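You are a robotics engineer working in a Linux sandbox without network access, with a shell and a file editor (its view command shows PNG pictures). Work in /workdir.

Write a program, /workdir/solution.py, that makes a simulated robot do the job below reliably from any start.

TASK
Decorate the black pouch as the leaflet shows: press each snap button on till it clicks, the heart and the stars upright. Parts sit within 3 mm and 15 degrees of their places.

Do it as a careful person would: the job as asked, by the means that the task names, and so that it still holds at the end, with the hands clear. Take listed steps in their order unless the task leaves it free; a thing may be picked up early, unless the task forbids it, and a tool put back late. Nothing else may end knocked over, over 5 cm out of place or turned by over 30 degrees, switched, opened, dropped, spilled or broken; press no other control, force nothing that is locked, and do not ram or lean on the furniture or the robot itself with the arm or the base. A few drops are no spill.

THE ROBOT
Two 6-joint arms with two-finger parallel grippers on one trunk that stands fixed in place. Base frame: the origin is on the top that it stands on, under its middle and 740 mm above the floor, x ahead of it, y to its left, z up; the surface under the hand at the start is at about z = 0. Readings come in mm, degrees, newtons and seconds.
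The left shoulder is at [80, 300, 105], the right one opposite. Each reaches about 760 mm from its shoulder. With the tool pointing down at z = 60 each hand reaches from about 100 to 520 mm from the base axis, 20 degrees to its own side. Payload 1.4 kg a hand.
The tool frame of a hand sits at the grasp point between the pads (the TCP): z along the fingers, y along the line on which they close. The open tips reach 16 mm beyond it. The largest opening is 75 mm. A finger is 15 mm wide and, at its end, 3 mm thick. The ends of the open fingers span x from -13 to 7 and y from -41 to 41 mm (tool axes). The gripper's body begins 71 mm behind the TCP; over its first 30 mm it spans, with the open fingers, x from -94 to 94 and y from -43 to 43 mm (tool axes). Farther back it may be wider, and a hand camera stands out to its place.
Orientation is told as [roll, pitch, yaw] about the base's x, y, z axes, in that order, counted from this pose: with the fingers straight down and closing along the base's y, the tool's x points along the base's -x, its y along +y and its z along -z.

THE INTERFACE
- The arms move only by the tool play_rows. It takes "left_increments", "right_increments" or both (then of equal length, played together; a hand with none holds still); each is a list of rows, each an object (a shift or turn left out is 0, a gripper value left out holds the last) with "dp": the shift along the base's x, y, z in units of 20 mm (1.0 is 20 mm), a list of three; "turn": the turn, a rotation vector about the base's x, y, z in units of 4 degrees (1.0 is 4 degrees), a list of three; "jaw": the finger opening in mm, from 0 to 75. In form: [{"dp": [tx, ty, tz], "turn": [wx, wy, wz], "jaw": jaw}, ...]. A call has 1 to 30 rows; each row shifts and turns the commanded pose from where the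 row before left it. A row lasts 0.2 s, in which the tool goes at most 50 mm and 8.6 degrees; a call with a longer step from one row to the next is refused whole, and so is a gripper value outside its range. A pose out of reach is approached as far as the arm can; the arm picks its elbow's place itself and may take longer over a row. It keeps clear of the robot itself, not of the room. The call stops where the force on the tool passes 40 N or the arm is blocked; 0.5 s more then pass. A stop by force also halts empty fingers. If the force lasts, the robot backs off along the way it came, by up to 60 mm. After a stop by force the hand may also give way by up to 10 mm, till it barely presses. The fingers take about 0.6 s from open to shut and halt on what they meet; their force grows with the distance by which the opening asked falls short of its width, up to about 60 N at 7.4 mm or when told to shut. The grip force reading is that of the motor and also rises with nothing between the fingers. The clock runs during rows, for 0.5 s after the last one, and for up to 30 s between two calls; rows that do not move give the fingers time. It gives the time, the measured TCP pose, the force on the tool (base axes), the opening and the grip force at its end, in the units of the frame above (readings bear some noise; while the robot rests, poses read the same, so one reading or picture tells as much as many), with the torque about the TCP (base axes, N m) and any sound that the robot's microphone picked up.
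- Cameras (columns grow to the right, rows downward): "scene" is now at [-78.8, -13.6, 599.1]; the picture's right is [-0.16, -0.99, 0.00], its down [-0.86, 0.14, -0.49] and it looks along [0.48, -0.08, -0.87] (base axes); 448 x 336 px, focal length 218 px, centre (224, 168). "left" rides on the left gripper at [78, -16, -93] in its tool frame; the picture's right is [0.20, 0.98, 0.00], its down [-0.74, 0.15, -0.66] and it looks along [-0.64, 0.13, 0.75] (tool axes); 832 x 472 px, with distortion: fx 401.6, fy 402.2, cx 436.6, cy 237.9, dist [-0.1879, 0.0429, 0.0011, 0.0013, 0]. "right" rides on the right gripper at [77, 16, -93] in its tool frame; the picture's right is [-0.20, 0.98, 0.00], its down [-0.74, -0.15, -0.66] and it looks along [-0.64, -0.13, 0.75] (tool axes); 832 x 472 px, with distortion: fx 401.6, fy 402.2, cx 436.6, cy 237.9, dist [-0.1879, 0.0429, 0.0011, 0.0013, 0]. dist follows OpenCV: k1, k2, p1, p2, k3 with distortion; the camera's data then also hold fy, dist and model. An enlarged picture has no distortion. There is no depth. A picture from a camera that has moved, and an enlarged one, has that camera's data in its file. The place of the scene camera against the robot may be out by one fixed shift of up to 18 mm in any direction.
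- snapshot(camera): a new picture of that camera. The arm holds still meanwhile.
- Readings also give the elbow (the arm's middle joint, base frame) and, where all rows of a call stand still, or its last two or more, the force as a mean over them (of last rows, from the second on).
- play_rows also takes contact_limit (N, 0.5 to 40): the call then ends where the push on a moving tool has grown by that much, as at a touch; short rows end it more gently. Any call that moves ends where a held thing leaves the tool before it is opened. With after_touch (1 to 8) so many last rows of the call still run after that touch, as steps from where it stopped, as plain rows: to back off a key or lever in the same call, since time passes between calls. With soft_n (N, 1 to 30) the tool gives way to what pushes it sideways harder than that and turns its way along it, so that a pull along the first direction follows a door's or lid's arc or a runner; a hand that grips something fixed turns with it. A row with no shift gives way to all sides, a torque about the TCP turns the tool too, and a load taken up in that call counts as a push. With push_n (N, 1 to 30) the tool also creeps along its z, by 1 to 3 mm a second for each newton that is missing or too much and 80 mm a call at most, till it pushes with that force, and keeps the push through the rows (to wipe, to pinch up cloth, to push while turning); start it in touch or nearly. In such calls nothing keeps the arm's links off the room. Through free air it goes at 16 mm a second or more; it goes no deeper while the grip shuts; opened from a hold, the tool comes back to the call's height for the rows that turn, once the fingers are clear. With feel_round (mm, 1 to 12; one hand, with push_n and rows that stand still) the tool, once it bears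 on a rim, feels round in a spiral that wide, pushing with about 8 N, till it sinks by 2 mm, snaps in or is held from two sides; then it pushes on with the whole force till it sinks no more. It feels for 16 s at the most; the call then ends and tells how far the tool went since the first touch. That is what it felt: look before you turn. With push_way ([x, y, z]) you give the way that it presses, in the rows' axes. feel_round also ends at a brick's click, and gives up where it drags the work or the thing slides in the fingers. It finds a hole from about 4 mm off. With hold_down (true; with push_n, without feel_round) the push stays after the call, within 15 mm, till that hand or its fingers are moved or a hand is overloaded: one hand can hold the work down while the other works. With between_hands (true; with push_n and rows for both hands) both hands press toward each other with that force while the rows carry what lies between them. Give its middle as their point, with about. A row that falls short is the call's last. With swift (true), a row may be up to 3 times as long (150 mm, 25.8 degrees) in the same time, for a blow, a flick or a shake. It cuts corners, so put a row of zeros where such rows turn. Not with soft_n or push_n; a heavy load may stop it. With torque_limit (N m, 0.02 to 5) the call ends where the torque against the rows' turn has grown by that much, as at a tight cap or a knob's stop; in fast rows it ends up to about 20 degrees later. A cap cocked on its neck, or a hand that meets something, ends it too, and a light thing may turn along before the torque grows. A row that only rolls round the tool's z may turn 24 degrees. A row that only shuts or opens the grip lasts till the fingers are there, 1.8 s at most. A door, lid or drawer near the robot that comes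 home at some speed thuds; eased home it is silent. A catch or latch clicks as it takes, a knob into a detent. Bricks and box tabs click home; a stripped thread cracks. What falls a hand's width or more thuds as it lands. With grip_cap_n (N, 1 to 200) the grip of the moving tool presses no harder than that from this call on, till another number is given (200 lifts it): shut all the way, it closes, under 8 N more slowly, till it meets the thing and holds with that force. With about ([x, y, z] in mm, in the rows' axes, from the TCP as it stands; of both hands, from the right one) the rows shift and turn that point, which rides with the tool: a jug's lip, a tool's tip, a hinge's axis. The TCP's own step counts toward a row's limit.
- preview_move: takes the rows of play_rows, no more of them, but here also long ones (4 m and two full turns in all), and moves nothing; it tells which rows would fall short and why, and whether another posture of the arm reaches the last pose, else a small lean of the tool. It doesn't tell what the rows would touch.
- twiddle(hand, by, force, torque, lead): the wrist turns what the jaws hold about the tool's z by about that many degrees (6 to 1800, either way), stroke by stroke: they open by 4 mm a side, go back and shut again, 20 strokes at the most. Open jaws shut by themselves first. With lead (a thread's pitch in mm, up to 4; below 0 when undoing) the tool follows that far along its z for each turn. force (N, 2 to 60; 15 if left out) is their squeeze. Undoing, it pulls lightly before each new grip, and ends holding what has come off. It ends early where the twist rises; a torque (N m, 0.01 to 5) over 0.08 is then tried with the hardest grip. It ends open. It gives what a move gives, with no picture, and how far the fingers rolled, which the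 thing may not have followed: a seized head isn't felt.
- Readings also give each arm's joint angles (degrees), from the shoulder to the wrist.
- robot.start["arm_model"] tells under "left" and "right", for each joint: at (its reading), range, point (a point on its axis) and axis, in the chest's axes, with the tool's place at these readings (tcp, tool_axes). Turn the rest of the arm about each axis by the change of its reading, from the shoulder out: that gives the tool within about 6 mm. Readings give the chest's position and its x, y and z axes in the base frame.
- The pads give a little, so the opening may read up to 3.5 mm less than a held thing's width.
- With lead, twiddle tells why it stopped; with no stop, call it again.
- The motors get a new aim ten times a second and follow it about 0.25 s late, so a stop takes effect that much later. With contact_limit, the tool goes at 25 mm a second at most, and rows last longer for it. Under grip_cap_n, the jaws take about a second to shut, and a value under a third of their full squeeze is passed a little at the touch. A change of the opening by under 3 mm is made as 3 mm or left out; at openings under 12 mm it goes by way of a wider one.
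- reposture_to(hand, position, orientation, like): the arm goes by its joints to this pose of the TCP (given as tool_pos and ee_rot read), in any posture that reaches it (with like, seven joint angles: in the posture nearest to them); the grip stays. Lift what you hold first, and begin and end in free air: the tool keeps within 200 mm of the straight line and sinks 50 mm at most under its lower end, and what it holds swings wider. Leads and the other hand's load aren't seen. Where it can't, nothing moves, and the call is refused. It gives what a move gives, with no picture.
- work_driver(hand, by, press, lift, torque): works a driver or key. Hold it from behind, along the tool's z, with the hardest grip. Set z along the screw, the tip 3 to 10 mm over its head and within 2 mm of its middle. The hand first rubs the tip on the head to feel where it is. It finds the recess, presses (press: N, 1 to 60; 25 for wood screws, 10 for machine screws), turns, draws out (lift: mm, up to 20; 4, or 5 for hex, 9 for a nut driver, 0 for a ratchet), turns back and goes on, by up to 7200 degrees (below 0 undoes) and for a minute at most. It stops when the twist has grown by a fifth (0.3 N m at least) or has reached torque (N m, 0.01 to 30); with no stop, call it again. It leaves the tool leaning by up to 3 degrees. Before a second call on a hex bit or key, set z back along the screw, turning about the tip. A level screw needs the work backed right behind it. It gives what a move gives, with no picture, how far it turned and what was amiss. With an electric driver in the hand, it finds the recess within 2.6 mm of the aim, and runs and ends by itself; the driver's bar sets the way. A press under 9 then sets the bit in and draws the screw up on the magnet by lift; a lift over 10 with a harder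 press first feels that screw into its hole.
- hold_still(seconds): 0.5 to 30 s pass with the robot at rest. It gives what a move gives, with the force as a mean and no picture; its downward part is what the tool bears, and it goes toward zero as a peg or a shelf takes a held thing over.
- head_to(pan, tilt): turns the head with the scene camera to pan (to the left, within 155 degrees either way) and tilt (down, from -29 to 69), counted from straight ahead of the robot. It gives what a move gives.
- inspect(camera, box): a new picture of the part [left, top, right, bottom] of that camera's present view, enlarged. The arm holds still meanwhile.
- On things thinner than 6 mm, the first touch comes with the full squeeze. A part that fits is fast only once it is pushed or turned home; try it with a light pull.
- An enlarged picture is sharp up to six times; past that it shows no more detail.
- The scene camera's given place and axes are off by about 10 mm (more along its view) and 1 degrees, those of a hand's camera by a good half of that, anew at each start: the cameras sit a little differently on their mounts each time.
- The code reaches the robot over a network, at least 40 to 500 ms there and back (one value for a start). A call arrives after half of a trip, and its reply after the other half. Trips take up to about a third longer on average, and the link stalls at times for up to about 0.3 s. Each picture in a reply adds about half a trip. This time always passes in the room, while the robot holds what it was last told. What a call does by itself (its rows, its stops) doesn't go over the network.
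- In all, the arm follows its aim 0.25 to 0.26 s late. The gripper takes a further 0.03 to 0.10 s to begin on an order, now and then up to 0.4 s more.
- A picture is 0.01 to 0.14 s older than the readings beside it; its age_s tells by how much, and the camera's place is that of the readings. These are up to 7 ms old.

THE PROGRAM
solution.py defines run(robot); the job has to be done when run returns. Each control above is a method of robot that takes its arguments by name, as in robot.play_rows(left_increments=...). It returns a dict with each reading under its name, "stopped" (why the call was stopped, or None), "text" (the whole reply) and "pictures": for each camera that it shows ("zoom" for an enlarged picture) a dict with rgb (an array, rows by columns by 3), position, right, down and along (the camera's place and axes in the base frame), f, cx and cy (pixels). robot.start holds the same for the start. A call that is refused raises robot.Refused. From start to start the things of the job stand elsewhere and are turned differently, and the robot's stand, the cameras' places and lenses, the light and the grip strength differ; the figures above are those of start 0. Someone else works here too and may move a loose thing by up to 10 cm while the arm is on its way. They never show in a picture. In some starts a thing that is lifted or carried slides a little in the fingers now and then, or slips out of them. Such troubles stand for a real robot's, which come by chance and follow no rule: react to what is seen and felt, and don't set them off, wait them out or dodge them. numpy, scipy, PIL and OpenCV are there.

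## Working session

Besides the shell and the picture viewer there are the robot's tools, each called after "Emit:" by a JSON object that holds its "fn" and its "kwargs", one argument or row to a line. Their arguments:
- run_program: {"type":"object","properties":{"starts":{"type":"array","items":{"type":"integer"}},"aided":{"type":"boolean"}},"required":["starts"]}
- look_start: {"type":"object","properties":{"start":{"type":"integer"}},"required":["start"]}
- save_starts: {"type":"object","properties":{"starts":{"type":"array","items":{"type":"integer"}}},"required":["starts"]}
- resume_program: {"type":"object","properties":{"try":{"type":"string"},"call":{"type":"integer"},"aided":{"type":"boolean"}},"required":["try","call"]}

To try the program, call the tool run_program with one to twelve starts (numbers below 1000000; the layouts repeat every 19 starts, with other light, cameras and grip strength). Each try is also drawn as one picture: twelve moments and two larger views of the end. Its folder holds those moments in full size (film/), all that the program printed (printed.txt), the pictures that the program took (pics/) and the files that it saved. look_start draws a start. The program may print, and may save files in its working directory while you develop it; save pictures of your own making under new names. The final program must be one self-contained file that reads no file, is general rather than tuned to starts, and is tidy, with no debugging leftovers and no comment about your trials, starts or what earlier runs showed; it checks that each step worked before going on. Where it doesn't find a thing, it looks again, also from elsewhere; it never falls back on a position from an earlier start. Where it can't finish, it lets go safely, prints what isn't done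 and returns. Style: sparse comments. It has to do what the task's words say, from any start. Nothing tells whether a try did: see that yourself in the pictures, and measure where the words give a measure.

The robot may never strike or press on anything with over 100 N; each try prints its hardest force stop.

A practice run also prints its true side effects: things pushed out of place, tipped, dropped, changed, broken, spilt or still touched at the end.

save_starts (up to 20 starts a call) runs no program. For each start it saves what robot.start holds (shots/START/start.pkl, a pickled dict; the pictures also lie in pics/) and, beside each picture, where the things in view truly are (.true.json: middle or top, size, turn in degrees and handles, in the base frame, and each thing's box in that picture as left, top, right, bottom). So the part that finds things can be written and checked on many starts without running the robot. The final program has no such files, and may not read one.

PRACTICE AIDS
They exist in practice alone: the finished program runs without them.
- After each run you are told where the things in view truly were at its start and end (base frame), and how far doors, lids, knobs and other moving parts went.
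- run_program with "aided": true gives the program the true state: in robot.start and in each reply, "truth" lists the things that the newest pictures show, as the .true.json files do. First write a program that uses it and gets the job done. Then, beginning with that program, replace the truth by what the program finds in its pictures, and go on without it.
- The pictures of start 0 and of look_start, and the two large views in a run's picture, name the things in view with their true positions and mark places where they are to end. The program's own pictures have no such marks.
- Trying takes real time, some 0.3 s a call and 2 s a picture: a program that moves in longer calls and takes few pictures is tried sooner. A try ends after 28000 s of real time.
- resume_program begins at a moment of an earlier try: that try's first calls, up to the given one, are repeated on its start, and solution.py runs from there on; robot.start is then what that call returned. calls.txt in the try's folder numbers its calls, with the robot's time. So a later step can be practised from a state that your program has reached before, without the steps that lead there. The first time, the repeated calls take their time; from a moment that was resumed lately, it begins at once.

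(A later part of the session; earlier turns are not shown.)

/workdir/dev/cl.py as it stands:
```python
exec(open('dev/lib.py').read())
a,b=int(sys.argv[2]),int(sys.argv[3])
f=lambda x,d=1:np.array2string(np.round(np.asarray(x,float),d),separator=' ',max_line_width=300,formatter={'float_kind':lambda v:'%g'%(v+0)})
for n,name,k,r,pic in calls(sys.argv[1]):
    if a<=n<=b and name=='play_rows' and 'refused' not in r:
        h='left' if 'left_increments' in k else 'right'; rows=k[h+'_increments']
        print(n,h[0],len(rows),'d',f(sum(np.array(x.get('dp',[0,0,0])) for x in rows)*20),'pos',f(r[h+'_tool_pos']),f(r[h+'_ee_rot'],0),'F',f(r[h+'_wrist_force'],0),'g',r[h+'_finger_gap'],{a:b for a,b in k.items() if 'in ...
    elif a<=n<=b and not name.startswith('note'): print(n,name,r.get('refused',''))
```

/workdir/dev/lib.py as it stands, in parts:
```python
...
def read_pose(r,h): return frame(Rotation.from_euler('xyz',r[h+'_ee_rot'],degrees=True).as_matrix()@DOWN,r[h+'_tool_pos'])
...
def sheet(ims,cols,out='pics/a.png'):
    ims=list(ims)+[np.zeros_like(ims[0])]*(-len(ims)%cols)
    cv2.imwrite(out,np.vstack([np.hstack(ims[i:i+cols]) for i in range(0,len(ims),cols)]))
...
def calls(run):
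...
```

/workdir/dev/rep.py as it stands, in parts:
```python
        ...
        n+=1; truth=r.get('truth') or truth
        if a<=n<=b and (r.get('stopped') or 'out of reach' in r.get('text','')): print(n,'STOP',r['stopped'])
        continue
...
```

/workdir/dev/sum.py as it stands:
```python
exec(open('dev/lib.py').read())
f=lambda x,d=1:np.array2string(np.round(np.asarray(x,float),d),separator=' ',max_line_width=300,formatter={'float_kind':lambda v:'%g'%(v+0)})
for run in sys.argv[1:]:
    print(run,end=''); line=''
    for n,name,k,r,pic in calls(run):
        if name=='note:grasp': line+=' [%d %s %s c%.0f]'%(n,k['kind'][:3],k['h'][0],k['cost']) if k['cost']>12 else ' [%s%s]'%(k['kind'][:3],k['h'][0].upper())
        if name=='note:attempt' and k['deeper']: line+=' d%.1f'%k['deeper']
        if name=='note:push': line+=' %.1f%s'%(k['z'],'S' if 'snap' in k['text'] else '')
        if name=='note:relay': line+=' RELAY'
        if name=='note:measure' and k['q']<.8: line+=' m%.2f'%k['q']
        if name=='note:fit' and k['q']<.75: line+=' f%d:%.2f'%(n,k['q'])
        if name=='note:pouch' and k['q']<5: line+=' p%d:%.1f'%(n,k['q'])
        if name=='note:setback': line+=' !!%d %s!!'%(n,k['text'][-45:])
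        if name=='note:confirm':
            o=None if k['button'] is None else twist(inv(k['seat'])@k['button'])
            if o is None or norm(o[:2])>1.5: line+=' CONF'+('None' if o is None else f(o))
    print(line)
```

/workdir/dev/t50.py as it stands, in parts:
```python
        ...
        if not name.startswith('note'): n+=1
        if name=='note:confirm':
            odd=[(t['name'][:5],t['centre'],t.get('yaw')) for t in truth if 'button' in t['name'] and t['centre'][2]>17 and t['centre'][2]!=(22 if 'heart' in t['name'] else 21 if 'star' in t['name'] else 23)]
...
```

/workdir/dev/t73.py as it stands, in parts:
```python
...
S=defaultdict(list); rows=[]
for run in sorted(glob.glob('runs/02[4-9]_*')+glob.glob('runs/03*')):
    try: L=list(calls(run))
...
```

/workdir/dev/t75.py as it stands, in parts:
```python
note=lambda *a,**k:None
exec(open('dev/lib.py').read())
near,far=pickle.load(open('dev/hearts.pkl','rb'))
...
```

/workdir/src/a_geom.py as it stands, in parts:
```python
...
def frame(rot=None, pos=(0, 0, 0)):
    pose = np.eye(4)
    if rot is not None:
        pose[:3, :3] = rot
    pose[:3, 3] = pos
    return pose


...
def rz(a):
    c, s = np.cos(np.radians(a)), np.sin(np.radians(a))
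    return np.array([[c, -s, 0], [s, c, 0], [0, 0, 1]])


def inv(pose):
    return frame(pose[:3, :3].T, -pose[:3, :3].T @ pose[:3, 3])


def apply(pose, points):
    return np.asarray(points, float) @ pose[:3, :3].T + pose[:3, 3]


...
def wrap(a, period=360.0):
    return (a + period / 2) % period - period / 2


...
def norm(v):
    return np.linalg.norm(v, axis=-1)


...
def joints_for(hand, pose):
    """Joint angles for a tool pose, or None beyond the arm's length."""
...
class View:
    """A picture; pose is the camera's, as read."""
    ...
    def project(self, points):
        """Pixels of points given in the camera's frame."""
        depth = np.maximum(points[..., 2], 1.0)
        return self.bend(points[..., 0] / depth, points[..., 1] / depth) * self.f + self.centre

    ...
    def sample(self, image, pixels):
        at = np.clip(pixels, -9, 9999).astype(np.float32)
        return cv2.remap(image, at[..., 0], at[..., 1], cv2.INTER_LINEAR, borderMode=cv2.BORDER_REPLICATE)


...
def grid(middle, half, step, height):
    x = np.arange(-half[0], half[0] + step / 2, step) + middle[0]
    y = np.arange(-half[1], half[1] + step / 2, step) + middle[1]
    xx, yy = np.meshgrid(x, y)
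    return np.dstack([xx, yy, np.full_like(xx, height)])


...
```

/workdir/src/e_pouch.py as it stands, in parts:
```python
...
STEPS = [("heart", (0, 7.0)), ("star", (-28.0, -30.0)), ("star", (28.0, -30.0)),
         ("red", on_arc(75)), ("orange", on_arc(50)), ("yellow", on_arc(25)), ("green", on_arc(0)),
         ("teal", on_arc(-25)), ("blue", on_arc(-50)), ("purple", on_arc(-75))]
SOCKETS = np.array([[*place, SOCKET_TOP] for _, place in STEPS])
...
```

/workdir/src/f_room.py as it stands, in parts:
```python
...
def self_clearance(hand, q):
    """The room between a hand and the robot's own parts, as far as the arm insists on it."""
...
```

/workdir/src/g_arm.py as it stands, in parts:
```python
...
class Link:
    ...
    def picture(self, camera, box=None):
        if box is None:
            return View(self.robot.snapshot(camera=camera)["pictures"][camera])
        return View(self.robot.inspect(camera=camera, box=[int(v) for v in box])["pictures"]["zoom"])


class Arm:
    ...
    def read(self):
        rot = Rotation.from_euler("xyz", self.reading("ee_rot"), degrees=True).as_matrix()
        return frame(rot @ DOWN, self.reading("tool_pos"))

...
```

Emit:
{"fn": "run_program", "kwargs": {
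  "starts": [6,37,46,47,48,49,50,51,52,53,54,55],
  "aided": true
}}

```text
start 6: the program ran to its end; ended at 645 s after 407 calls; force stops 0; side effects: none; picture: runs/036_start6/film.png
truly, at the start (base frame, mm): leather pouch middle [346.0, 88.0, 7.0], turned -95.0 degrees; round snap button middle [149.0, 209.0, 8.0], turned -162.0 degrees; star snap button middle [387.0, 399.0, 6.0], turned 74.0 degrees; round snap button middle [401.0, 307.0, 8.0], turned 105.0 degrees; round snap button middle [170.0, -71.0, 8.0], turned -4.0 degrees; round snap button middle [122.0, -18.0, 8.0], turned 62.0 degrees; heart snap button middle [463.0, -141.0, 7.0], turned 111.0 degrees; star snap button middle [201.0, 183.0, 6.0], turned 153.0 degrees; round snap button middle [216.0, -116.0, 8.0], turned -45.0 degrees; spare snap button middle [318.0, 374.0, 17.0], turned -90.0 degrees; button board middle [295.0, 330.0, 6.0], turned -90.0 degrees; leaflet middle [557.0, 131.0, 133.0], turned -95.0 degrees; spare snap button middle [318.0, -110.0, 17.0], turned -90.0 degrees; button board middle [295.0, -110.0, 6.0], turned -90.0 degrees; suede tassel middle [649.0, -310.0, 305.0], turned -91.0 degrees; suede tassel middle [649.0, -220.0, 305.0], turned -96.0 degrees
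truly, at the end (base frame, mm): leather pouch middle [346.0, 89.0, 7.0], turned -95.0 degrees; round snap button middle [379.0, 53.0, 23.0], turned 84.0 degrees; star snap button middle [308.0, 65.0, 21.0], turned 50.0 degrees; round snap button middle [338.0, 165.0, 23.0], turned -74.0 degrees; round snap button middle [325.0, 15.0, 23.0], turned -152.0 degrees; round snap button middle [384.0, 119.0, 23.0], turned 65.0 degrees; round snap button middle [366.0, 147.0, 23.0], turned 45.0 degrees; round snap button middle [356.0, 28.0, 23.0], turned 147.0 degrees; heart snap button middle [348.0, 89.0, 22.0], turned -96.0 degrees; star snap button middle [312.0, 119.0, 21.0], turned 121.0 degrees; round snap button middle [389.0, 85.0, 23.0], turned -29.0 degrees
All ten buttons snapped in.
setbacks []

start 37: the program ran to its end; ended at 667 s after 446 calls; force stops 0; side effects: none; picture: runs/036_start37/film.png
truly, at the start (base frame, mm): leather pouch middle [262.0, -156.0, 7.0], turned -77.0 degrees; round snap button middle [157.0, 42.0, 8.0], turned 95.0 degrees; star snap button middle [59.0, 64.0, 6.0], turned -80.0 degrees; round snap button middle [152.0, 0.0, 8.0], turned -95.0 degrees; round snap button middle [155.0, 101.0, 8.0], turned -164.0 degrees; round snap button middle [420.0, -49.0, 8.0], turned 61.0 degrees; round snap button middle [379.0, -186.0, 8.0], turned -121.0 degrees; round snap button middle [409.0, -303.0, 8.0], turned 161.0 degrees; star snap button middle [393.0, -450.0, 6.0], turned -33.0 degrees; spare snap button middle [318.0, -360.0, 17.0], turned -90.0 degrees; button board middle [295.0, -360.0, 6.0], turned -90.0 degrees; button board middle [295.0, 80.0, 6.0], turned -90.0 degrees; leaflet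 middle [568.0, -52.0, 133.0], turned -86.0 degrees
truly, at the end (base frame, mm): leather pouch middle [264.0, -157.0, 7.0], turned -78.0 degrees; round snap button middle [306.0, -182.0, 23.0], turned 72.0 degrees; star snap button middle [237.0, -192.0, 21.0], turned -77.0 degrees; round snap button middle [234.0, -87.0, 23.0], turned -136.0 degrees; round snap button middle [266.0, -234.0, 23.0], turned 174.0 degrees; round snap button middle [292.0, -117.0, 23.0], turned -86.0 degrees; round snap button middle [266.0, -95.0, 23.0], turned -71.0 degrees; round snap button middle [292.0, -212.0, 23.0], turned -133.0 degrees; heart snap button middle [266.0, -157.0, 22.0], turned -79.0 degrees; star snap button middle [223.0, -137.0, 21.0], turned 67.0 degrees; round snap button middle [306.0, -148.0, 23.0], turned -96.0 degrees; button board middle [295.0, -360.0, 6.0], turned -90.0 degrees
All ten buttons snapped in.
setbacks []

start 46: the program ran to its end; ended at 592 s after 383 calls; force stops 0; side effects: none; picture: runs/036_start46/film.png
truly, at the start (base frame, mm): leather pouch middle [305.0, 60.0, 7.0], turned -90.0 degrees; round snap button middle [324.0, 442.0, 8.0], turned 111.0 degrees; star snap button middle [402.0, -81.0, 6.0], turned -61.0 degrees; round snap button middle [400.0, 219.0, 8.0], turned -68.0 degrees; round snap button middle [62.0, 163.0, 8.0], turned -108.0 degrees; round snap button middle [183.0, -15.0, 8.0], turned -113.0 degrees; round snap button middle [388.0, -224.0, 8.0], turned -64.0 degrees; round snap button middle [150.0, 132.0, 8.0], turned 85.0 degrees; heart snap button middle [135.0, -10.0, 7.0], turned -166.0 degrees; star snap button middle [402.0, 57.0, 6.0], turned -72.0 degrees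; round snap button middle [228.0, -129.0, 8.0], turned -170.0 degrees; spare snap button middle [318.0, 324.0, 17.0], turned -90.0 degrees; button board middle [295.0, 280.0, 6.0], turned -90.0 degrees; leaflet middle [547.0, 192.0, 133.0], turned -89.0 degrees; spare snap button middle [318.0, -160.0, 17.0], turned -90.0 degrees; button board middle [295.0, -160.0, 6.0], turned -90.0 degrees
truly, at the end (base frame, mm): leather pouch middle [307.0, 59.0, 7.0], turned -90.0 degrees; round snap button middle [343.0, 26.0, 23.0], turned 74.0 degrees; star snap button middle [273.0, 89.0, 21.0], turned -19.0 degrees; round snap button middle [293.0, 135.0, 23.0], turned 1.0 degrees; round snap button middle [292.0, -16.0, 23.0], turned 160.0 degrees; round snap button middle [343.0, 92.0, 23.0], turned -78.0 degrees; round snap button middle [322.0, -1.0, 23.0], turned 154.0 degrees; heart snap button middle [309.0, 59.0, 22.0], turned -90.0 degrees; star snap button middle [273.0, 31.0, 21.0], turned -92.0 degrees; round snap button middle [350.0, 59.0, 23.0], turned -44.0 degrees; scrap tray middle [215.0, -665.0, 11.0], turned -90.0 degrees
All ten buttons snapped in.
setbacks [(9, 'the left arm fell short of a pose')]

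start 47: the program ran to its end; ended at 569 s after 368 calls; force stops 0; side effects: none; picture: runs/036_start47/film.png
truly, at the start (base frame, mm): leather pouch middle [305.0, 60.0, 7.0], turned -90.0 degrees; round snap button middle [435.0, 15.0, 8.0], turned -148.0 degrees; star snap button middle [396.0, 228.0, 6.0], turned -25.0 degrees; round snap button middle [139.0, 136.0, 8.0], turned 41.0 degrees; round snap button middle [69.0, 148.0, 8.0], turned 43.0 degrees; round snap button middle [398.0, 183.0, 8.0], turned -7.0 degrees; round snap button middle [422.0, -60.0, 8.0], turned -22.0 degrees; round snap button middle [352.0, -261.0, 8.0], turned 120.0 degrees; heart snap button middle [183.0, -126.0, 7.0], turned 14.0 degrees; star snap button middle [397.0, -126.0, 6.0], turned 57.0 degrees; round snap button middle [174.0, -23.0, 8.0], turned 29.0 degrees; spare snap button middle [318.0, 324.0, 17.0], turned -90.0 degrees; button board middle [295.0, 280.0, 6.0], turned -90.0 degrees; spare snap button middle [318.0, -160.0, 17.0], turned -90.0 degrees; button board middle [295.0, -160.0, 6.0], turned -90.0 degrees; leaflet middle [572.0, 129.0, 133.0], turned -88.0 degrees
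truly, at the end (base frame, mm): leather pouch middle [305.0, 60.0, 7.0], turned -90.0 degrees; round snap button middle [341.0, 27.0, 23.0], turned -165.0 degrees; star snap button middle [271.0, 33.0, 21.0], turned -20.0 degrees; round snap button middle [290.0, -15.0, 23.0], turned -32.0 degrees; round snap button middle [341.0, 93.0, 23.0], turned 29.0 degrees; round snap button middle [321.0, 120.0, 23.0], turned -4.0 degrees; round snap button middle [320.0, 0.0, 23.0], turned 99.0 degrees; heart snap button middle [307.0, 60.0, 22.0], turned -91.0 degrees; star snap button middle [269.0, 89.0, 21.0], turned 55.0 degrees; round snap button middle [348.0, 60.0, 23.0], turned 64.0 degrees; scrap tray middle [215.0, -665.0, 11.0], turned -90.0 degrees
All ten buttons snapped in.
setbacks []

start 48: the program ran to its end; ended at 747 s after 442 calls; force stops 0; side effects: none; picture: runs/036_start48/film.png
truly, at the start (base frame, mm): leather pouch middle [328.0, -41.0, 7.0], turned 180.0 degrees; round snap button middle [334.0, 292.0, 8.0], turned -145.0 degrees; round snap button middle [403.0, 112.0, 8.0], turned -152.0 degrees; round snap button middle [424.0, 223.0, 8.0], turned -19.0 degrees; round snap button middle [398.0, -325.0, 8.0], turned -41.0 degrees; heart snap button middle [369.0, -144.0, 7.0], turned -123.0 degrees; button board middle [295.0, -260.0, 6.0], turned -90.0 degrees; button board middle [295.0, 180.0, 6.0], turned -90.0 degrees; suede tassel middle [649.0, -370.0, 305.0], turned -96.0 degrees; leaflet middle [563.0, 31.0, 133.0], turned -92.0 degrees; suede tassel middle [649.0, -460.0, 305.0], turned -91.0 degrees; suede tassel middle [649.0, -550.0, 305.0], turned -86.0 degrees
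truly, at the end (base frame, mm): leather pouch middle [331.0, -42.0, 7.0], turned 179.0 degrees; round snap button middle [297.0, -77.0, 23.0], turned 0.0 degrees; star snap button middle [303.0, -8.0, 21.0], turned -180.0 degrees; round snap button middle [406.0, -28.0, 23.0], turned 125.0 degrees; round snap button middle [255.0, -26.0, 23.0], turned -171.0 degrees; round snap button middle [363.0, -78.0, 23.0], turned -91.0 degrees; round snap button middle [390.0, -58.0, 23.0], turned -137.0 degrees; round snap button middle [271.0, -56.0, 23.0], turned 65.0 degrees; heart snap button middle [330.0, -43.0, 22.0], turned 179.0 degrees; star snap button middle [360.0, -6.0, 21.0], turned -37.0 degrees; round snap button middle [330.0, -85.0, 23.0], turned -126.0 degrees; button board middle [295.0, -260.0, 6.0], turned -90.0 degrees; spare snap button middle [318.0, 224.0, 17.0], turned -90.0 degrees; button board middle [295.0, 180.0, 6.0], turned -90.0 degrees
All ten buttons snapped in.
setbacks [(0, 'the right arm fell short of a pose'), (0, 'the right arm fell short of a pose')]

start 49: the program ran to its end; ended at 607 s after 366 calls; force stops 0; side effects: none; picture: runs/036_start49/film.png
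truly, at the start (base frame, mm): leather pouch middle [365.0, 142.0, 7.0], turned -85.0 degrees; round snap button middle [456.0, 358.0, 8.0], turned -160.0 degrees; star snap button middle [371.0, 483.0, 6.0], turned 34.0 degrees; round snap button middle [265.0, 520.0, 8.0], turned 111.0 degrees; round snap button middle [235.0, 256.0, 8.0], turned 106.0 degrees; round snap button middle [215.0, 116.0, 8.0], turned -129.0 degrees; round snap button middle [177.0, -21.0, 8.0], turned 105.0 degrees; heart snap button middle [138.0, 98.0, 7.0], turned -162.0 degrees; star snap button middle [392.0, -11.0, 6.0], turned 105.0 degrees; round snap button middle [62.0, -79.0, 8.0], turned 87.0 degrees; spare snap button middle [318.0, 424.0, 17.0], turned -90.0 degrees; spare snap button middle [318.0, -60.0, 17.0], turned -90.0 degrees; button board middle [295.0, -60.0, 6.0], turned -90.0 degrees; button board middle [295.0, 380.0, 6.0], turned -90.0 degrees; suede tassel middle [649.0, -170.0, 305.0], turned -96.0 degrees; leaflet middle [573.0, 103.0, 133.0], turned -93.0 degrees
truly, at the end (base frame, mm): leather pouch middle [364.0, 141.0, 7.0], turned -85.0 degrees; star snap button middle [332.0, 111.0, 21.0], turned -13.0 degrees; round snap button middle [343.0, 215.0, 23.0], turned -22.0 degrees; round snap button middle [356.0, 64.0, 23.0], turned 62.0 degrees; round snap button middle [397.0, 177.0, 23.0], turned 56.0 degrees; round snap button middle [374.0, 202.0, 23.0], turned -92.0 degrees; round snap button middle [384.0, 82.0, 23.0], turned -161.0 degrees; heart snap button middle [366.0, 141.0, 22.0], turned -86.0 degrees; star snap button middle [326.0, 165.0, 21.0], turned 130.0 degrees; round snap button middle [407.0, 144.0, 23.0], turned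 38.0 degrees; scrap tray middle [215.0, -565.0, 11.0], turned -90.0 degrees; button board middle [295.0, 380.0, 6.0], turned -90.0 degrees
All ten buttons snapped in.
setbacks []

start 50: the program ran to its end; ended at 524 s after 370 calls; force stops 0; side effects: none; picture: runs/036_start50/film.png
truly, at the start (base frame, mm): leather pouch middle [255.0, 60.0, 7.0], turned -90.0 degrees; round snap button middle [152.0, 271.0, 8.0], turned 70.0 degrees; star snap button middle [343.0, 380.0, 6.0], turned 136.0 degrees; round snap button middle [345.0, 446.0, 8.0], turned 143.0 degrees; round snap button middle [461.0, -195.0, 8.0], turned -84.0 degrees; round snap button middle [96.0, 90.0, 8.0], turned 151.0 degrees; heart snap button middle [228.0, -270.0, 7.0], turned -175.0 degrees; star snap button middle [45.0, -78.0, 6.0], turned -18.0 degrees; round snap button middle [100.0, -14.0, 8.0], turned -10.0 degrees; leaflet middle [505.0, 180.0, 133.0], turned -98.0 degrees; button board middle [245.0, 280.0, 6.0], turned -90.0 degrees; spare snap button middle [268.0, -160.0, 17.0], turned -90.0 degrees; button board middle [245.0, -160.0, 6.0], turned -90.0 degrees; suede tassel middle [599.0, -270.0, 305.0], turned -96.0 degrees; suede tassel middle [599.0, -360.0, 305.0], turned -91.0 degrees
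truly, at the end (base frame, mm): leather pouch middle [257.0, 59.0, 7.0], turned -90.0 degrees; round snap button middle [292.0, 26.0, 23.0], turned -74.0 degrees; star snap button middle [220.0, 32.0, 21.0], turned 55.0 degrees; round snap button middle [242.0, 134.0, 23.0], turned 171.0 degrees; round snap button middle [241.0, -16.0, 23.0], turned -33.0 degrees; round snap button middle [292.0, 92.0, 23.0], turned 69.0 degrees; round snap button middle [272.0, 119.0, 23.0], turned -84.0 degrees; round snap button middle [271.0, -1.0, 23.0], turned -173.0 degrees; heart snap button middle [258.0, 59.0, 22.0], turned -90.0 degrees; star snap button middle [223.0, 87.0, 21.0], turned -90.0 degrees; round snap button middle [300.0, 59.0, 23.0], turned -82.0 degrees; scrap tray middle [165.0, -665.0, 11.0], turned -90.0 degrees; button board middle [245.0, 280.0, 6.0], turned -90.0 degrees; button board middle [245.0, -160.0, 6.0], turned -90.0 degrees; spare snap button middle [268.0, -160.0, 17.0], turned -90.0 degrees
All ten buttons snapped in.
setbacks []

start 51: the program ran to its end; ended at 629 s after 409 calls; force stops 0; side effects: none; picture: runs/036_start51/film.png
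truly, at the start (base frame, mm): leather pouch middle [305.0, -240.0, 7.0], turned -90.0 degrees; round snap button middle [421.0, -166.0, 8.0], turned 160.0 degrees; star snap button middle [103.0, -93.0, 6.0], turned -54.0 degrees; round snap button middle [103.0, -146.0, 8.0], turned -155.0 degrees; round snap button middle [411.0, 35.0, 8.0], turned 119.0 degrees; heart snap button middle [386.0, -546.0, 7.0], turned 166.0 degrees; round snap button middle [415.0, -420.0, 8.0], turned 63.0 degrees; leaflet middle [562.0, -322.0, 133.0], turned -93.0 degrees; spare snap button middle [318.0, -460.0, 17.0], turned -90.0 degrees; button board middle [295.0, -460.0, 6.0], turned -90.0 degrees; button board middle [295.0, -20.0, 6.0], turned -90.0 degrees
truly, at the end (base frame, mm): leather pouch middle [308.0, -239.0, 7.0], turned -89.0 degrees; round snap button middle [344.0, -272.0, 23.0], turned 12.0 degrees; star snap button middle [274.0, -211.0, 21.0], turned -89.0 degrees; round snap button middle [292.0, -164.0, 23.0], turned -173.0 degrees; round snap button middle [293.0, -315.0, 23.0], turned 83.0 degrees; round snap button middle [323.0, -299.0, 23.0], turned 115.0 degrees; heart snap button middle [309.0, -239.0, 22.0], turned -90.0 degrees; star snap button middle [272.0, -267.0, 21.0], turned 53.0 degrees; button board middle [295.0, -460.0, 6.0], turned -90.0 degrees
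All ten buttons snapped in.
setbacks []

start 52: the program ran to its end; ended at 785 s after 425 calls; force stops 0; side effects: none; picture: runs/036_start52/film.png
truly, at the start (base frame, mm): leather pouch middle [334.0, -248.0, 7.0], turned -69.0 degrees; round snap button middle [377.0, -414.0, 8.0], turned 99.0 degrees; leaflet middle [563.0, -250.0, 133.0], turned -93.0 degrees; spare snap button middle [318.0, -460.0, 17.0], turned -90.0 degrees; button board middle [295.0, -460.0, 6.0], turned -90.0 degrees; button board middle [295.0, -20.0, 6.0], turned -90.0 degrees; pompom keyring middle [649.0, 460.0, 309.0], turned -84.0 degrees
truly, at the end (base frame, mm): leather pouch middle [336.0, -248.0, 7.0], turned -70.0 degrees; star snap button middle [314.0, -287.0, 21.0], turned -142.0 degrees; round snap button middle [349.0, -323.0, 23.0], turned -101.0 degrees; button board middle [295.0, -460.0, 6.0], turned -90.0 degrees
All ten buttons snapped in.
setbacks []

start 53: the program ran to its end; ended at 675 s after 439 calls; force stops 0; side effects: none; picture: runs/036_start53/film.png
truly, at the start (base frame, mm): leather pouch middle [305.0, 60.0, 7.0], turned -90.0 degrees; star snap button middle [130.0, 240.0, 6.0], turned -80.0 degrees; round snap button middle [414.0, 299.0, 8.0], turned 101.0 degrees; round snap button middle [426.0, 384.0, 8.0], turned -101.0 degrees; round snap button middle [404.0, 182.0, 8.0], turned 82.0 degrees; round snap button middle [425.0, -125.0, 8.0], turned 162.0 degrees; round snap button middle [413.0, -24.0, 8.0], turned -132.0 degrees; heart snap button middle [164.0, -235.0, 7.0], turned -99.0 degrees; star snap button middle [191.0, 154.0, 6.0], turned 6.0 degrees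; round snap button middle [78.0, -102.0, 8.0], turned 108.0 degrees; spare snap button middle [318.0, 324.0, 17.0], turned -90.0 degrees; button board middle [295.0, 280.0, 6.0], turned -90.0 degrees; spare snap button middle [318.0, -160.0, 17.0], turned -90.0 degrees; button board middle [295.0, -160.0, 6.0], turned -90.0 degrees; leaflet middle [566.0, 106.0, 133.0], turned -93.0 degrees; suede tassel middle [649.0, -270.0, 305.0], turned -96.0 degrees
truly, at the end (base frame, mm): leather pouch middle [305.0, 58.0, 7.0], turned -90.0 degrees; round snap button middle [341.0, 26.0, 23.0], turned -102.0 degrees; star snap button middle [271.0, 29.0, 21.0], turned -161.0 degrees; round snap button middle [290.0, 134.0, 23.0], turned 30.0 degrees; round snap button middle [291.0, -17.0, 23.0], turned -119.0 degrees; round snap button middle [341.0, 91.0, 23.0], turned 118.0 degrees; round snap button middle [320.0, 118.0, 23.0], turned -179.0 degrees; round snap button middle [321.0, -1.0, 23.0], turned 121.0 degrees; heart snap button middle [307.0, 58.0, 22.0], turned -91.0 degrees; star snap button middle [269.0, 87.0, 21.0], turned 54.0 degrees; round snap button middle [348.0, 59.0, 23.0], turned 109.0 degrees; scrap tray middle [215.0, -665.0, 11.0], turned -90.0 degrees; button board middle [295.0, 280.0, 6.0], turned -90.0 degrees
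All ten buttons snapped in.
setbacks [(2, 'the star button has slipped')]

start 54: the program ran to its end; ended at 728 s after 449 calls; force stops 0; side effects: none; picture: runs/036_start54/film.png
truly, at the start (base frame, mm): leather pouch middle [305.0, -140.0, 7.0], turned -90.0 degrees; round snap button middle [149.0, 197.0, 8.0], turned 177.0 degrees; star snap button middle [162.0, -214.0, 6.0], turned 59.0 degrees; round snap button middle [76.0, 121.0, 8.0], turned -160.0 degrees; round snap button middle [377.0, 117.0, 8.0], turned 12.0 degrees; round snap button middle [125.0, 43.0, 8.0], turned 160.0 degrees; round snap button middle [427.0, -129.0, 8.0], turned 23.0 degrees; round snap button middle [383.0, -480.0, 8.0], turned 76.0 degrees; star snap button middle [431.0, 32.0, 6.0], turned -105.0 degrees; round snap button middle [367.0, -348.0, 8.0], turned 134.0 degrees; spare snap button middle [318.0, -360.0, 17.0], turned -90.0 degrees; button board middle [295.0, -360.0, 6.0], turned -90.0 degrees; spare snap button middle [318.0, 124.0, 17.0], turned -90.0 degrees; leaflet middle [570.0, -159.0, 133.0], turned -87.0 degrees; button board middle [295.0, 80.0, 6.0], turned -90.0 degrees
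truly, at the end (base frame, mm): leather pouch middle [306.0, -138.0, 7.0], turned -90.0 degrees; round snap button middle [341.0, -172.0, 23.0], turned 89.0 degrees; star snap button middle [270.0, -111.0, 21.0], turned 125.0 degrees; round snap button middle [291.0, -63.0, 23.0], turned -105.0 degrees; round snap button middle [290.0, -214.0, 23.0], turned 164.0 degrees; round snap button middle [341.0, -106.0, 23.0], turned 34.0 degrees; round snap button middle [321.0, -79.0, 23.0], turned -123.0 degrees; round snap button middle [320.0, -198.0, 23.0], turned 130.0 degrees; heart snap button middle [307.0, -138.0, 22.0], turned -91.0 degrees; star snap button middle [271.0, -167.0, 21.0], turned -163.0 degrees; round snap button middle [349.0, -139.0, 23.0], turned 152.0 degrees; button board middle [295.0, -360.0, 6.0], turned -90.0 degrees
All ten buttons snapped in.
setbacks []

start 55: the program ran to its end; ended at 642 s after 416 calls; force stops 0; side effects: none; picture: runs/036_start55/film.png
truly, at the start (base frame, mm): leather pouch middle [315.0, -95.0, 7.0], turned -45.0 degrees; round snap button middle [86.0, -82.0, 8.0], turned 136.0 degrees; round snap button middle [101.0, 162.0, 8.0], turned -99.0 degrees; round snap button middle [410.0, -38.0, 8.0], turned -108.0 degrees; round snap button middle [448.0, -89.0, 8.0], turned 19.0 degrees; heart snap button middle [419.0, -343.0, 7.0], turned -4.0 degrees; star snap button middle [467.0, -146.0, 6.0], turned -156.0 degrees; round snap button middle [559.0, -224.0, 8.0], turned -28.0 degrees; button board middle [463.0, -258.0, 6.0], turned -45.0 degrees; spare snap button middle [479.0, -242.0, 17.0], turned -45.0 degrees; spare snap button middle [137.0, 100.0, 17.0],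 turned -45.0 degrees; button board middle [152.0, 53.0, 6.0], turned -45.0 degrees; leaflet middle [532.0, 57.0, 133.0], turned -38.0 degrees
truly, at the end (base frame, mm): leather pouch middle [315.0, -96.0, 7.0], turned -45.0 degrees; round snap button middle [364.0, -94.0, 23.0], turned 142.0 degrees; star snap button middle [309.0, -141.0, 21.0], turned 101.0 degrees; round snap button middle [251.0, -54.0, 23.0], turned 146.0 degrees; round snap button middle [358.0, -160.0, 23.0], turned -164.0 degrees; round snap button middle [317.0, -48.0, 23.0], turned -65.0 degrees; round snap button middle [283.0, -43.0, 23.0], turned 116.0 degrees; round snap button middle [368.0, -127.0, 23.0], turned 98.0 degrees; heart snap button middle [316.0, -95.0, 22.0], turned -45.0 degrees; star snap button middle [272.0, -102.0, 21.0], turned -116.0 degrees; round snap button middle [345.0, -66.0, 23.0], turned 88.0 degrees; spare snap button middle [137.0, 100.0, 17.0], turned -45.0 degrees; button board middle [152.0, 53.0, 6.0], turned -45.0 degrees
All ten buttons snapped in.
setbacks []
```

```bash
cd /workdir; grep -n "^STEPS" -A6 src/e_pouch.py; grep -n "^SOCKETS" -A3 src/e_pouch.py; cat > dev/chk.py <<'E'
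exec(open('dev/lib.py').read())
ims=[]
for run in sys.argv[1:]:
    L=list(calls(run)); best=None; T={}
    for n,name,k,r,pic in L:
        if name=='snapshot' and k['camera']!='scene': wide=pic
        if name=='note:confirm': best=wide,k['cam']
        if r.get('truth'):
            p=[t for t in r['truth'] if 'pouch' in t['name']]
            if p:
                P=frame(rz(p[0]['yaw']),p[0]['centre'][:2]+[0])@frame(None,(0,-5,0))
                for t in r['truth']:
                    if 'snap' in t['name'] and 'spare' not in t['name'] and 19<t['centre'][2]<28:
                        l=apply(inv(P),t['centre']); d=norm((SOCKETS-l)[:,:2]); s=d.argmin()
                        if d[s]<8: T[s]=(d[s],t['centre'][2],wrap(t['yaw']-p[0]['yaw'],{'heart':360,'star':72}.get(STEPS[s][0],1e-3)),t.get('tilt',0))
    print(run[5:],len(T),'d<=%.1f'%max(v[0] for s,v in T.items() if s),'z',''.join('%d'%(T[s][1]-20) if s in T else '?' for s in range(10)),'turn',[round(T[s][2]) for s in (0,1,2) if s in T],'tilt',max(v[3] for v in T.values()),'stops',sum(bool(r.get('stopped')) for n,name,k,r,pic in L))
    v=View(best[0]); g=grid((0,5),(95,62),0.6,24)[::-1]
    im=v.sample(v.rgb,v.project(apply(inv(best[1]),g))).astype(np.uint8)[...,::-1].copy(); cv2.putText(im,run[9:],(3,14),0,.5,(255,255,255),1); ims.append(im)
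sheet(ims,4)
E
python dev/chk.py runs/036_*
```

```text
17:STEPS = [("heart", (0, 7.0)), ("star", (-28.0, -30.0)), ("star", (28.0, -30.0)),
18-         ("red", on_arc(75)), ("orange", on_arc(50)), ("yellow", on_arc(25)), ("green", on_arc(0)),
19-         ("teal", on_arc(-25)), ("blue", on_arc(-50)), ("purple", on_arc(-75))]
20-SOCKETS = np.array([[*place, SOCKET_TOP] for _, place in STEPS])
21-
22-
23-def seam_points():
20:SOCKETS = np.array([[*place, SOCKET_TOP] for _, place in STEPS])
21-
22-
23-def seam_points():
036_start37 10 d<=1.5 z 2113333333 turn [-1, 1, 1] tilt 0 stops 0
036_start46 10 d<=2.2 z 2113333333 turn [0, -1, -2] tilt 0 stops 0
036_start47 10 d<=1.4 z 2113333333 turn [-1, 1, -2] tilt 0 stops 0
036_start48 10 d<=1.6 z 2113333333 turn [0, 0, 1] tilt 0 stops 0
036_start49 10 d<=1.1 z 2113333333 turn [-1, -1, 0] tilt 0 stops 0
036_start50 10 d<=2.2 z 2113333333 turn [0, 0, 1] tilt 0 stops 0
036_start51 10 d<=1.6 z 2113333333 turn [-1, 0, -2] tilt 0 stops 0
036_start52 10 d<=2.0 z 2113333333 turn [1, 1, 0] tilt 0 stops 0
036_start53 10 d<=1.4 z 2113333333 turn [-1, 0, 1] tilt 0 stops 0
036_start54 10 d<=1.4 z 2113333333 turn [-1, -1, -1] tilt 0 stops 0
036_start55 10 d<=1.9 z 2113333333 turn [0, 1, 2] tilt 0 stops 0
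036_start6 10 d<=1.8 z 2113333333 turn [-1, 0, 1] tilt 0 stops 0
```

View /workdir/pics/a.png

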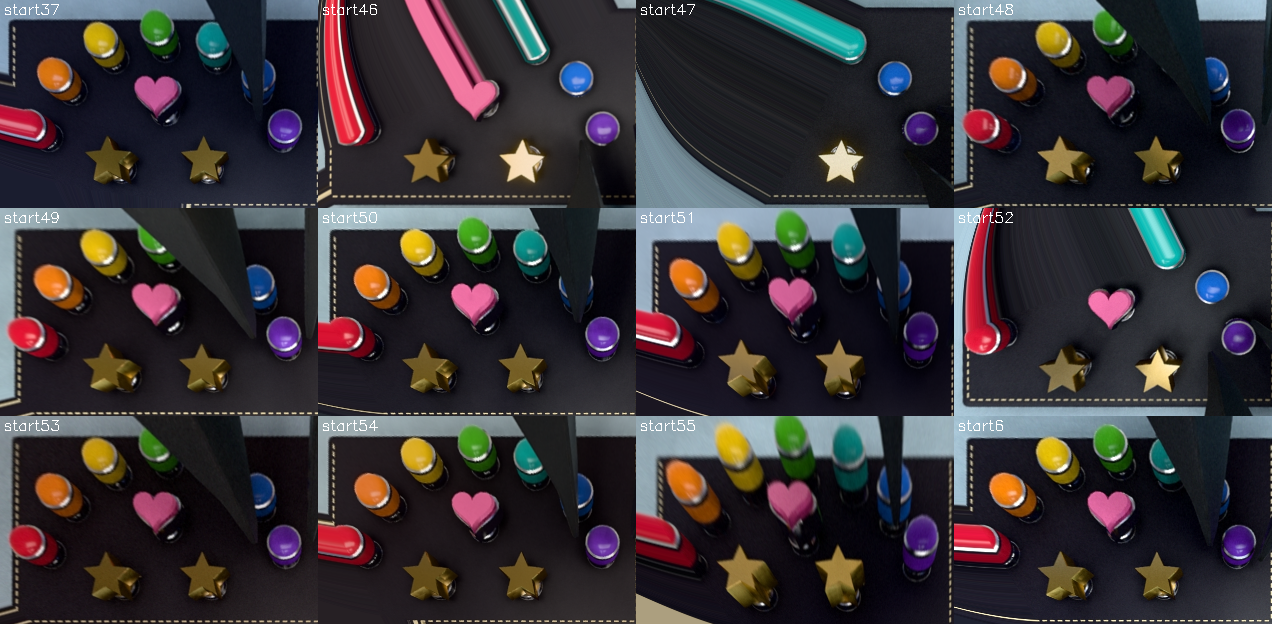

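```bash
cd /workdir; python dev/sum.py runs/036_* | sed 's/ \[[a-z]*[LR]\] -[0-9.]*S//g' | cut -c1-620
```

```text
runs/036_start37 m0.55 m0.53 m0.54 m0.52 m0.53 m0.57 m0.55 m0.47 m0.53 m0.54 m0.57 m0.50 m0.55 m0.53 m0.58 m0.57 m0.41 [314 gre r c15] -2.3S [purR]
runs/036_start46 [163 ora r c14] -3.9S [yelL] [greL] [greL] -3.4 -4.1 d-3.6 -2.2S [348 pur l c13] !!358 the left arm fell short of a pose!! -2.2S
runs/036_start47 [oraL] [purL] p352:4.2 -2.6S p364:4.2
runs/036_start48 [29 hea r c18] !!35 the right arm fell short of a pose!! [40 hea r c25] !!46 the right arm fell short of a pose!! [51 hea r c39] RELAY [73 hea r c18] -5.1S [178 red l c13] -4.8S [oraR] [257 yel l c18] -3.6S [teaR]
runs/036_start49 m0.45 [138 red l c21] -4.2S [greL] p250:3.9 -3.7S p261:4.9
runs/036_start50 [71 sta l c17] [76 sta l c24] -3.7S [170 ora r c14] -3.0S [greL] -3.8 -4.5 d-3.6 -1.6S [285 tea l c16] -2.8S
runs/036_start51 m0.48 m0.00 m0.00 [232 yel r c35] -5.0S [teaR] RELAY
runs/036_start52 [teaR] -3.4 -4.7 RELAY
runs/036_start53 m0.48 [105 sta l c16] 0.4 -2.8 f132:0.34 !!132 the star button has slipped!! [213 ora l c19] [219 ora l c13] -3.0S [bluR] [bluR] RELAY
runs/036_start54 [86 sta r c26] 0.4 -2.7 RELAY [redL] -3.7 -5.0 d-2.3 -2.6S [teaR] [teaR] -5.6 -10.3S [purR] [purR] RELAY
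runs/036_start55 m0.44 [117 sta r c14] [123 sta r c13] -6.3S [purR] [373 pur r c15] -4.6S
runs/036_start6 [38 hea r c32] RELAY [heaL] [166 red l c78] p180:4.6 -1.3S [greL] [teaL] p327:4.2 -3.1S
```

```bash
cd /workdir; python dev/rep.py runs/036_start53 104 165 | cut -c1-130; python dev/cl.py runs/036_start53 124 140 | cut -c1-140; echo; python dev/rep.py runs/036_start54 85 135 | cut -c1-130
```

```text
105 measure l star 0.93 ('[137.4 247.1 4.5]', 3)
105 grasp l 16.5 tilt 18 q [-8 -5 142 63 -8 15]
108 fit 1.0 d [-0.7 0.2 1.5] [-2.2 -1.6 -0.7] at [1.5 0.8 33.8] gap 40.4
110 fit 1.0 d [0.7 -1 -0.3] [-0.8 0.5 -0.4] at [4.2 -0.3 13.5] gap 40.4
115 shut [1.3 -0.6 -0.1] 25.0
117 fit 1.0 d [0.9 -0.3 2.1] [1.8 -2.1 13.2] at [5.4 0 14] gap 25.0
121 pouch l 5.3 [311.8 68.2 2.8 -0.3 -0.7 -90.8]
122 fit 0.82 d [4.3 1.2 -3.4] [-7.4 8 -3.2] at [9.2 0 9.6] gap 25.0
122 attempt 0.0
127 aimed [0.91 0.4 -2.41]
128 push 14 0.4 [-3 -2 11] 
129 push 24 -2.8 [-9 -2 22] 
131 pouch l 6.1 [311.5 70.4 0.4 -0.7 -0.8 -89]
132 fit 0.34 d [1.7 0.4 1.1] [5.9 4.7 -0.8] at [7.7 1.7 14.6] gap 15.1
132 setback 2 the star button has slipped
146 measure l star 0.9 ('[150.4 58.6 7.8]', 1)
146 grasp l 1.2 tilt 0 q [-71 9 118 52 0 -8]
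149 fit 1.0 d [-2.9 0.7 6.2] [-0.2 -0.3 -0.3] at [-5.2 1.3 36.9] gap 39.8
151 fit 1.0 d [-1.2 -0.2 0.9] [-0.1 0.1 -0.2] at [-4.4 0.6 10.5] gap 39.8
154 shut [-0.5 0.5 -0.8] 25.4
156 fit 1.0 d [-0.2 0.8 0.6] [-1.7 0.4 0.1] at [-5.1 0.2 9.5] gap 25.4
160 pouch l 9.5 [309.7 70.4 0.3 -0.3 0 -89.3]
161 fit 1.0 d [-0.4 -0.3 0.5] [2.2 -0.3 1.4] at [-5 0 9.3] gap 25.4
161 attempt 0.0
165 aimed [0.31 -0.36 -1.44]
124 l 6 d [-0.7 -0.5 0.8] pos [273.7 34.2 43.9] [1 21 -134] F [-1 1 0] g 24.8    
125 l 6 d [-0.5 -0.1 -0.6] pos [272.5 33.6 43.2] [2 20 -133] F [0 0 1] g 15.0    
126 l 6 d [0.4 0.3 -0.1] pos [272.5 34.2 43.3] [2 20 -133] F [0 0 1] g 15.0    
127 l 1 d [0.3 -0.3 0] pos [273.2 34 43.2] [1 21 -134] F [0 0 1] g 15.0    
128 l 8 d [0 0 0] pos [273.3 34.1 41] [2 22 -135] F [-3 -2 11] g 15.0 {'push_n': 14, 'push_way': [0, 0, -1]}   
129 l 8 d [0 0 0] pos [272.9 33.1 37.8] [3 24 -136] F [-9 -2 22] g 15.1 {'push_n': 24, 'push_way': [0, 0, -1]}   
130 l 10 d [0 0 0] pos [274.2 34 39.1] [3 23 -135] F [-2 0 6] g 15.1 {'push_n': 1, 'push_way': [0, 0, -1]}   
131 snapshot 
132 inspect 
133 l 2 d [0 0 0] pos [274.3 34.1 39.1] [3 23 -135] F [-3 0 7] g 15.1    
134 l 3 d [-6.4 -3.6 18.7] pos [268.6 31.1 44.7] [2 21 -134] F [-1 2 -1] g 15.1    
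135 l 3 d [-0.7 -0.6 13.1] pos [266.2 30.8 50.7] [2 22 -135] F [0 1 -1] g 15.1    
136 l 2 d [1.7 -0.3 7.1] pos [267.8 30.3 57.8] [2 23 -135] F [0 0 -2] g 15.1    
137 l 2 d [0 0 8.5] pos [267.7 30.3 66.9] [2 23 -135] F [0 1 0] g 15.0    
138 l 13 d [-111.7 16 0.1] pos [158.6 46.3 69.2] [1 5 -72] F [0 -2 0] g 15.0    
139 l 6 d [-2.6 0.1 -30.2] pos [154.3 44.9 40.6] [0 4 -72] F [1 0 0] g 15.0    
140 l 10 d [0 0 0] pos [154.4 45.2 28.7] [0 3 -72] F [0 1 3] g 15.0 {'push_n': 2, 'push_way': [0, 0, -1]}   

86 measure r star 0.95 ('[423 38.7 1.5]', 0)
86 grasp r 25.8 tilt 27 q [46 37 80 38 -12 -23]
89 fit 1.0 d [0.9 2.7 -1.1] [-2.4 -0.2 -1.1] at [0.3 1 32] gap 40.5
91 fit 1.0 d [0.6 -1.9 -0.9] [1.1 1.1 0.6] at [-1.4 -2.6 13] gap 40.5
93 fit 0.89 d [-0.8 0.2 1.2] [-0.5 -0.4 -0.4] at [-1.3 0.2 14.8] gap 40.5
96 shut [0.6 0.2 0.1] 25.5
98 fit 0.9 d [-1.5 0.2 1.9] [-0.7 -0.5 0.8] at [-2.4 0 15.7] gap 25.5
102 pouch r 9.7 [289.8 -130.8 -0.1 -0.1 0.2 -90.4]
103 fit 0.83 d [-0.9 -0.2 1.2] [0.5 -0.3 0.4] at [-2.7 -0.1 16.2] gap 25.5
103 attempt 0.0
106 aimed [-1.05 0.19 -1.54]
107 push 14 0.4 [-4 -2 14] 
108 push 24 -2.7 [-8 -5 23] 
110 pouch r 8.2 [290.2 -130.7 -0.5 -0.2 -0.1 -90]
111 fit 0.87 d [-0.1 0 0.3] [-0.1 0.2 -0.2] at [-2.1 0 15.3] gap 25.5
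111 touch [-2.8 3.9 1.1 2.8 -0.8 143.2] 2.4
115 pouch r 10.3 [290.2 -130.2 0 0 0 -90]
116 fit 0.84 d [-0.8 -0.2 1.2] [0.7 0.1 0.6] at [-2.8 -0.1 16.2] gap 25.5
116 touch [0.4 -1.5 17.6 0.4 1.2 143.1] 34.2
116 relay star r cost -0.5 lean 26 -> 1 [155 -25 0]
119 fit 0.9 d [-0.3 0 0.6] [-0.1 0.2 0] at [-2.3 0.1 15.7] gap 25.5
127 measure r star 0.93 ('[157.8 -25.3 2.7]', 2)
127 grasp r 1.8 tilt 0 q [68 16 110 52 0 -15]
130 fit 1.0 d [-0.4 0.4 2] [0.9 2 -0.1] at [4.6 0.4 33.2] gap 40.5
132 fit 1.0 d [-0.1 1.1 0.8] [-0.2 0.3 -0.4] at [5.1 0.8 10.5] gap 40.5
134 shut [0 0.9 -0.6] 25.5
```

```bash
cd /workdir; python - <<'E'
exec(open('dev/lib.py').read())
import re
for run in sorted(glob.glob('runs/02[89]_*')+glob.glob('runs/03*')):
    try: L=list(calls(run))
    except: continue
    for n,name,k,r,pic in L:
        if name=='play_rows' and 'out of reach' in r.get('text',''):
            h='left' if 'left_increments' in k else 'right'; q=joints_for(h,read_pose(r,h)); t=r['text']; i=t.index('out of reach')
            print(run[5:],n,h[0],np.round(q).astype(int),'clear %.0f'%self_clearance(h,q),t[i:i+130].split('\n')[0])
E
python dev/rep.py runs/036_start48 28 52 | cut -c1-130; python dev/cl.py runs/036_start48 30 36 | cut -c1-130
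```

```text
028_start36 441 r [84 28 93 28 13 21] clear 16 out of reach, approached as far as the arm can: row 1 (row 1: the arm would meet the robot's body; short by 6.0 mm and 0.0 degrees
028_start6 177 l [ 30   4 135  70  -3   6] clear -0 out of reach, approached as far as the arm can: row 2 (row 2: the arm would meet the robot's body; short by 3.0 mm and 0.0 degrees
029_start17 351 r [84 28 93 27 13 21] clear 17 out of reach, approached as far as the arm can: row 5 (row 5: the arm would meet the robot's body; short by 4.0 mm and 0.0 degrees
029_start17 368 r [82 31 89 34 21 39] clear 17 out of reach, approached as far as the arm can: row 4 (row 4: the arm would meet the robot's body; short by 3.0 mm and 0.0 degrees
029_start7 182 l [  7 -31 155  40   5 118] clear 40 out of reach, approached as far as the arm can: row 1 (row 1: joint 6 at its end (1 is at the shoulder); short by 4.0 mm and 5.0 d
029_start7 322 l [  7 -33 155  40   4 117] clear 36 out of reach, approached as far as the arm can: row 1 (row 1: joint 6 at its end (1 is at the shoulder); short by 3.0 mm and 1.0 d
030_start13 79 r [ 84   7 121  52   3 100] clear 7 out of reach, approached as far as the arm can: row 2 (row 2: the arm would meet the robot's body; short by 7.0 mm and 0.0 degrees
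030_start2 257 l [-60  -1 128  75   3   1] clear 5 out of reach, approached as far as the arm can: row 11 (row 11: the arm would meet the robot's body; short by 3.0 mm and 6.0 degre
034_start13 323 r [57 38 76 88 23  1] clear 72 out of reach, approached as far as the arm can: row 3 (row 3: joint 4 at its end (1 is at the shoulder); short by 8.0 mm and 0.0 d
034_start9 164 r [  3  50  68  88 -31  50] clear 117 out of reach, approached as far as the arm can: row 2 (row 2: joint 4 at its end (1 is at the shoulder); short by 9.0 mm and 0.0 d
036_start46 358 l [-76  13 124  74  -5   2] clear 16 out of reach, approached as far as the arm can: row 2 (row 2: the arm would meet the robot's body; short by 8.0 mm and 0.0 degrees
036_start48 35 r [ 28  23  99  66   7 118] clear 176 out of reach, approached as far as the arm can: row 1 (row 1: joint 6 at its end (1 is at the shoulder); short by 10.0 mm and 1.0 
036_start48 46 r [ 28  23 100  66   7 118] clear 176 out of reach, approached as far as the arm can: row 1 (row 1: joint 6 at its end (1 is at the shoulder); short by 10.0 mm and 1.0 
29 measure r heart 0.89 ('[373.2 -153.2 -0.9]', 16)
29 grasp r 18.2 tilt 9 q [28 22 102 61 5 117]
32 fit 0.91 d [2.8 -0.2 -3.5] [-1.1 -2.3 -3.3] at [-2.4 -0.9 30.1] gap 40.1
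35 STOP None
35 setback 0 the right arm fell short of a pose
40 measure r heart 0.93 ('[376.1 -152.1 -0.7]', 16)
40 grasp r 24.6 tilt 9 q [28 22 102 62 5 117]
43 fit 0.89 d [2 0.2 -3.1] [-0.9 -1.9 -3.4] at [-2.1 -0.8 30.6] gap 40.1
46 STOP None
46 setback 0 the right arm fell short of a pose
51 measure r heart 0.93 ('[376 -151.8 0]', 17)
51 grasp r 38.7 tilt 18 q [19 28 94 59 -2 -54]
30 r 21 d [-19.8 -15.5 -3.4] pos [379.5 -154.3 62.2] [4 -7 142] F [1 0 1] g 40.1    
31 r 8 d [-4.4 1.6 -25.5] pos [375 -153.3 39.6] [3 -7 143] F [0 -1 0] g 40.1    
32 inspect 
33 r 7 d [2.3 -0.5 -16.8] pos [375.4 -151.1 26] [4 -9 145] F [0 0 1] g 40.1    
34 r 7 d [1.5 -2.1 -2.5] pos [375.1 -151.6 23.2] [4 -10 145] F [0 0 1] g 40.1    
35 r 7 d [1.7 -1.7 -0.3] pos [375.1 -151.6 23.1] [4 -10 145] F [0 0 1] g 40.1    SHORT
36 r 3 d [3.2 -0.6 19.7] pos [377 -152.3 37.3] [5 -10 145] F [1 1 0] g 40.1    
```

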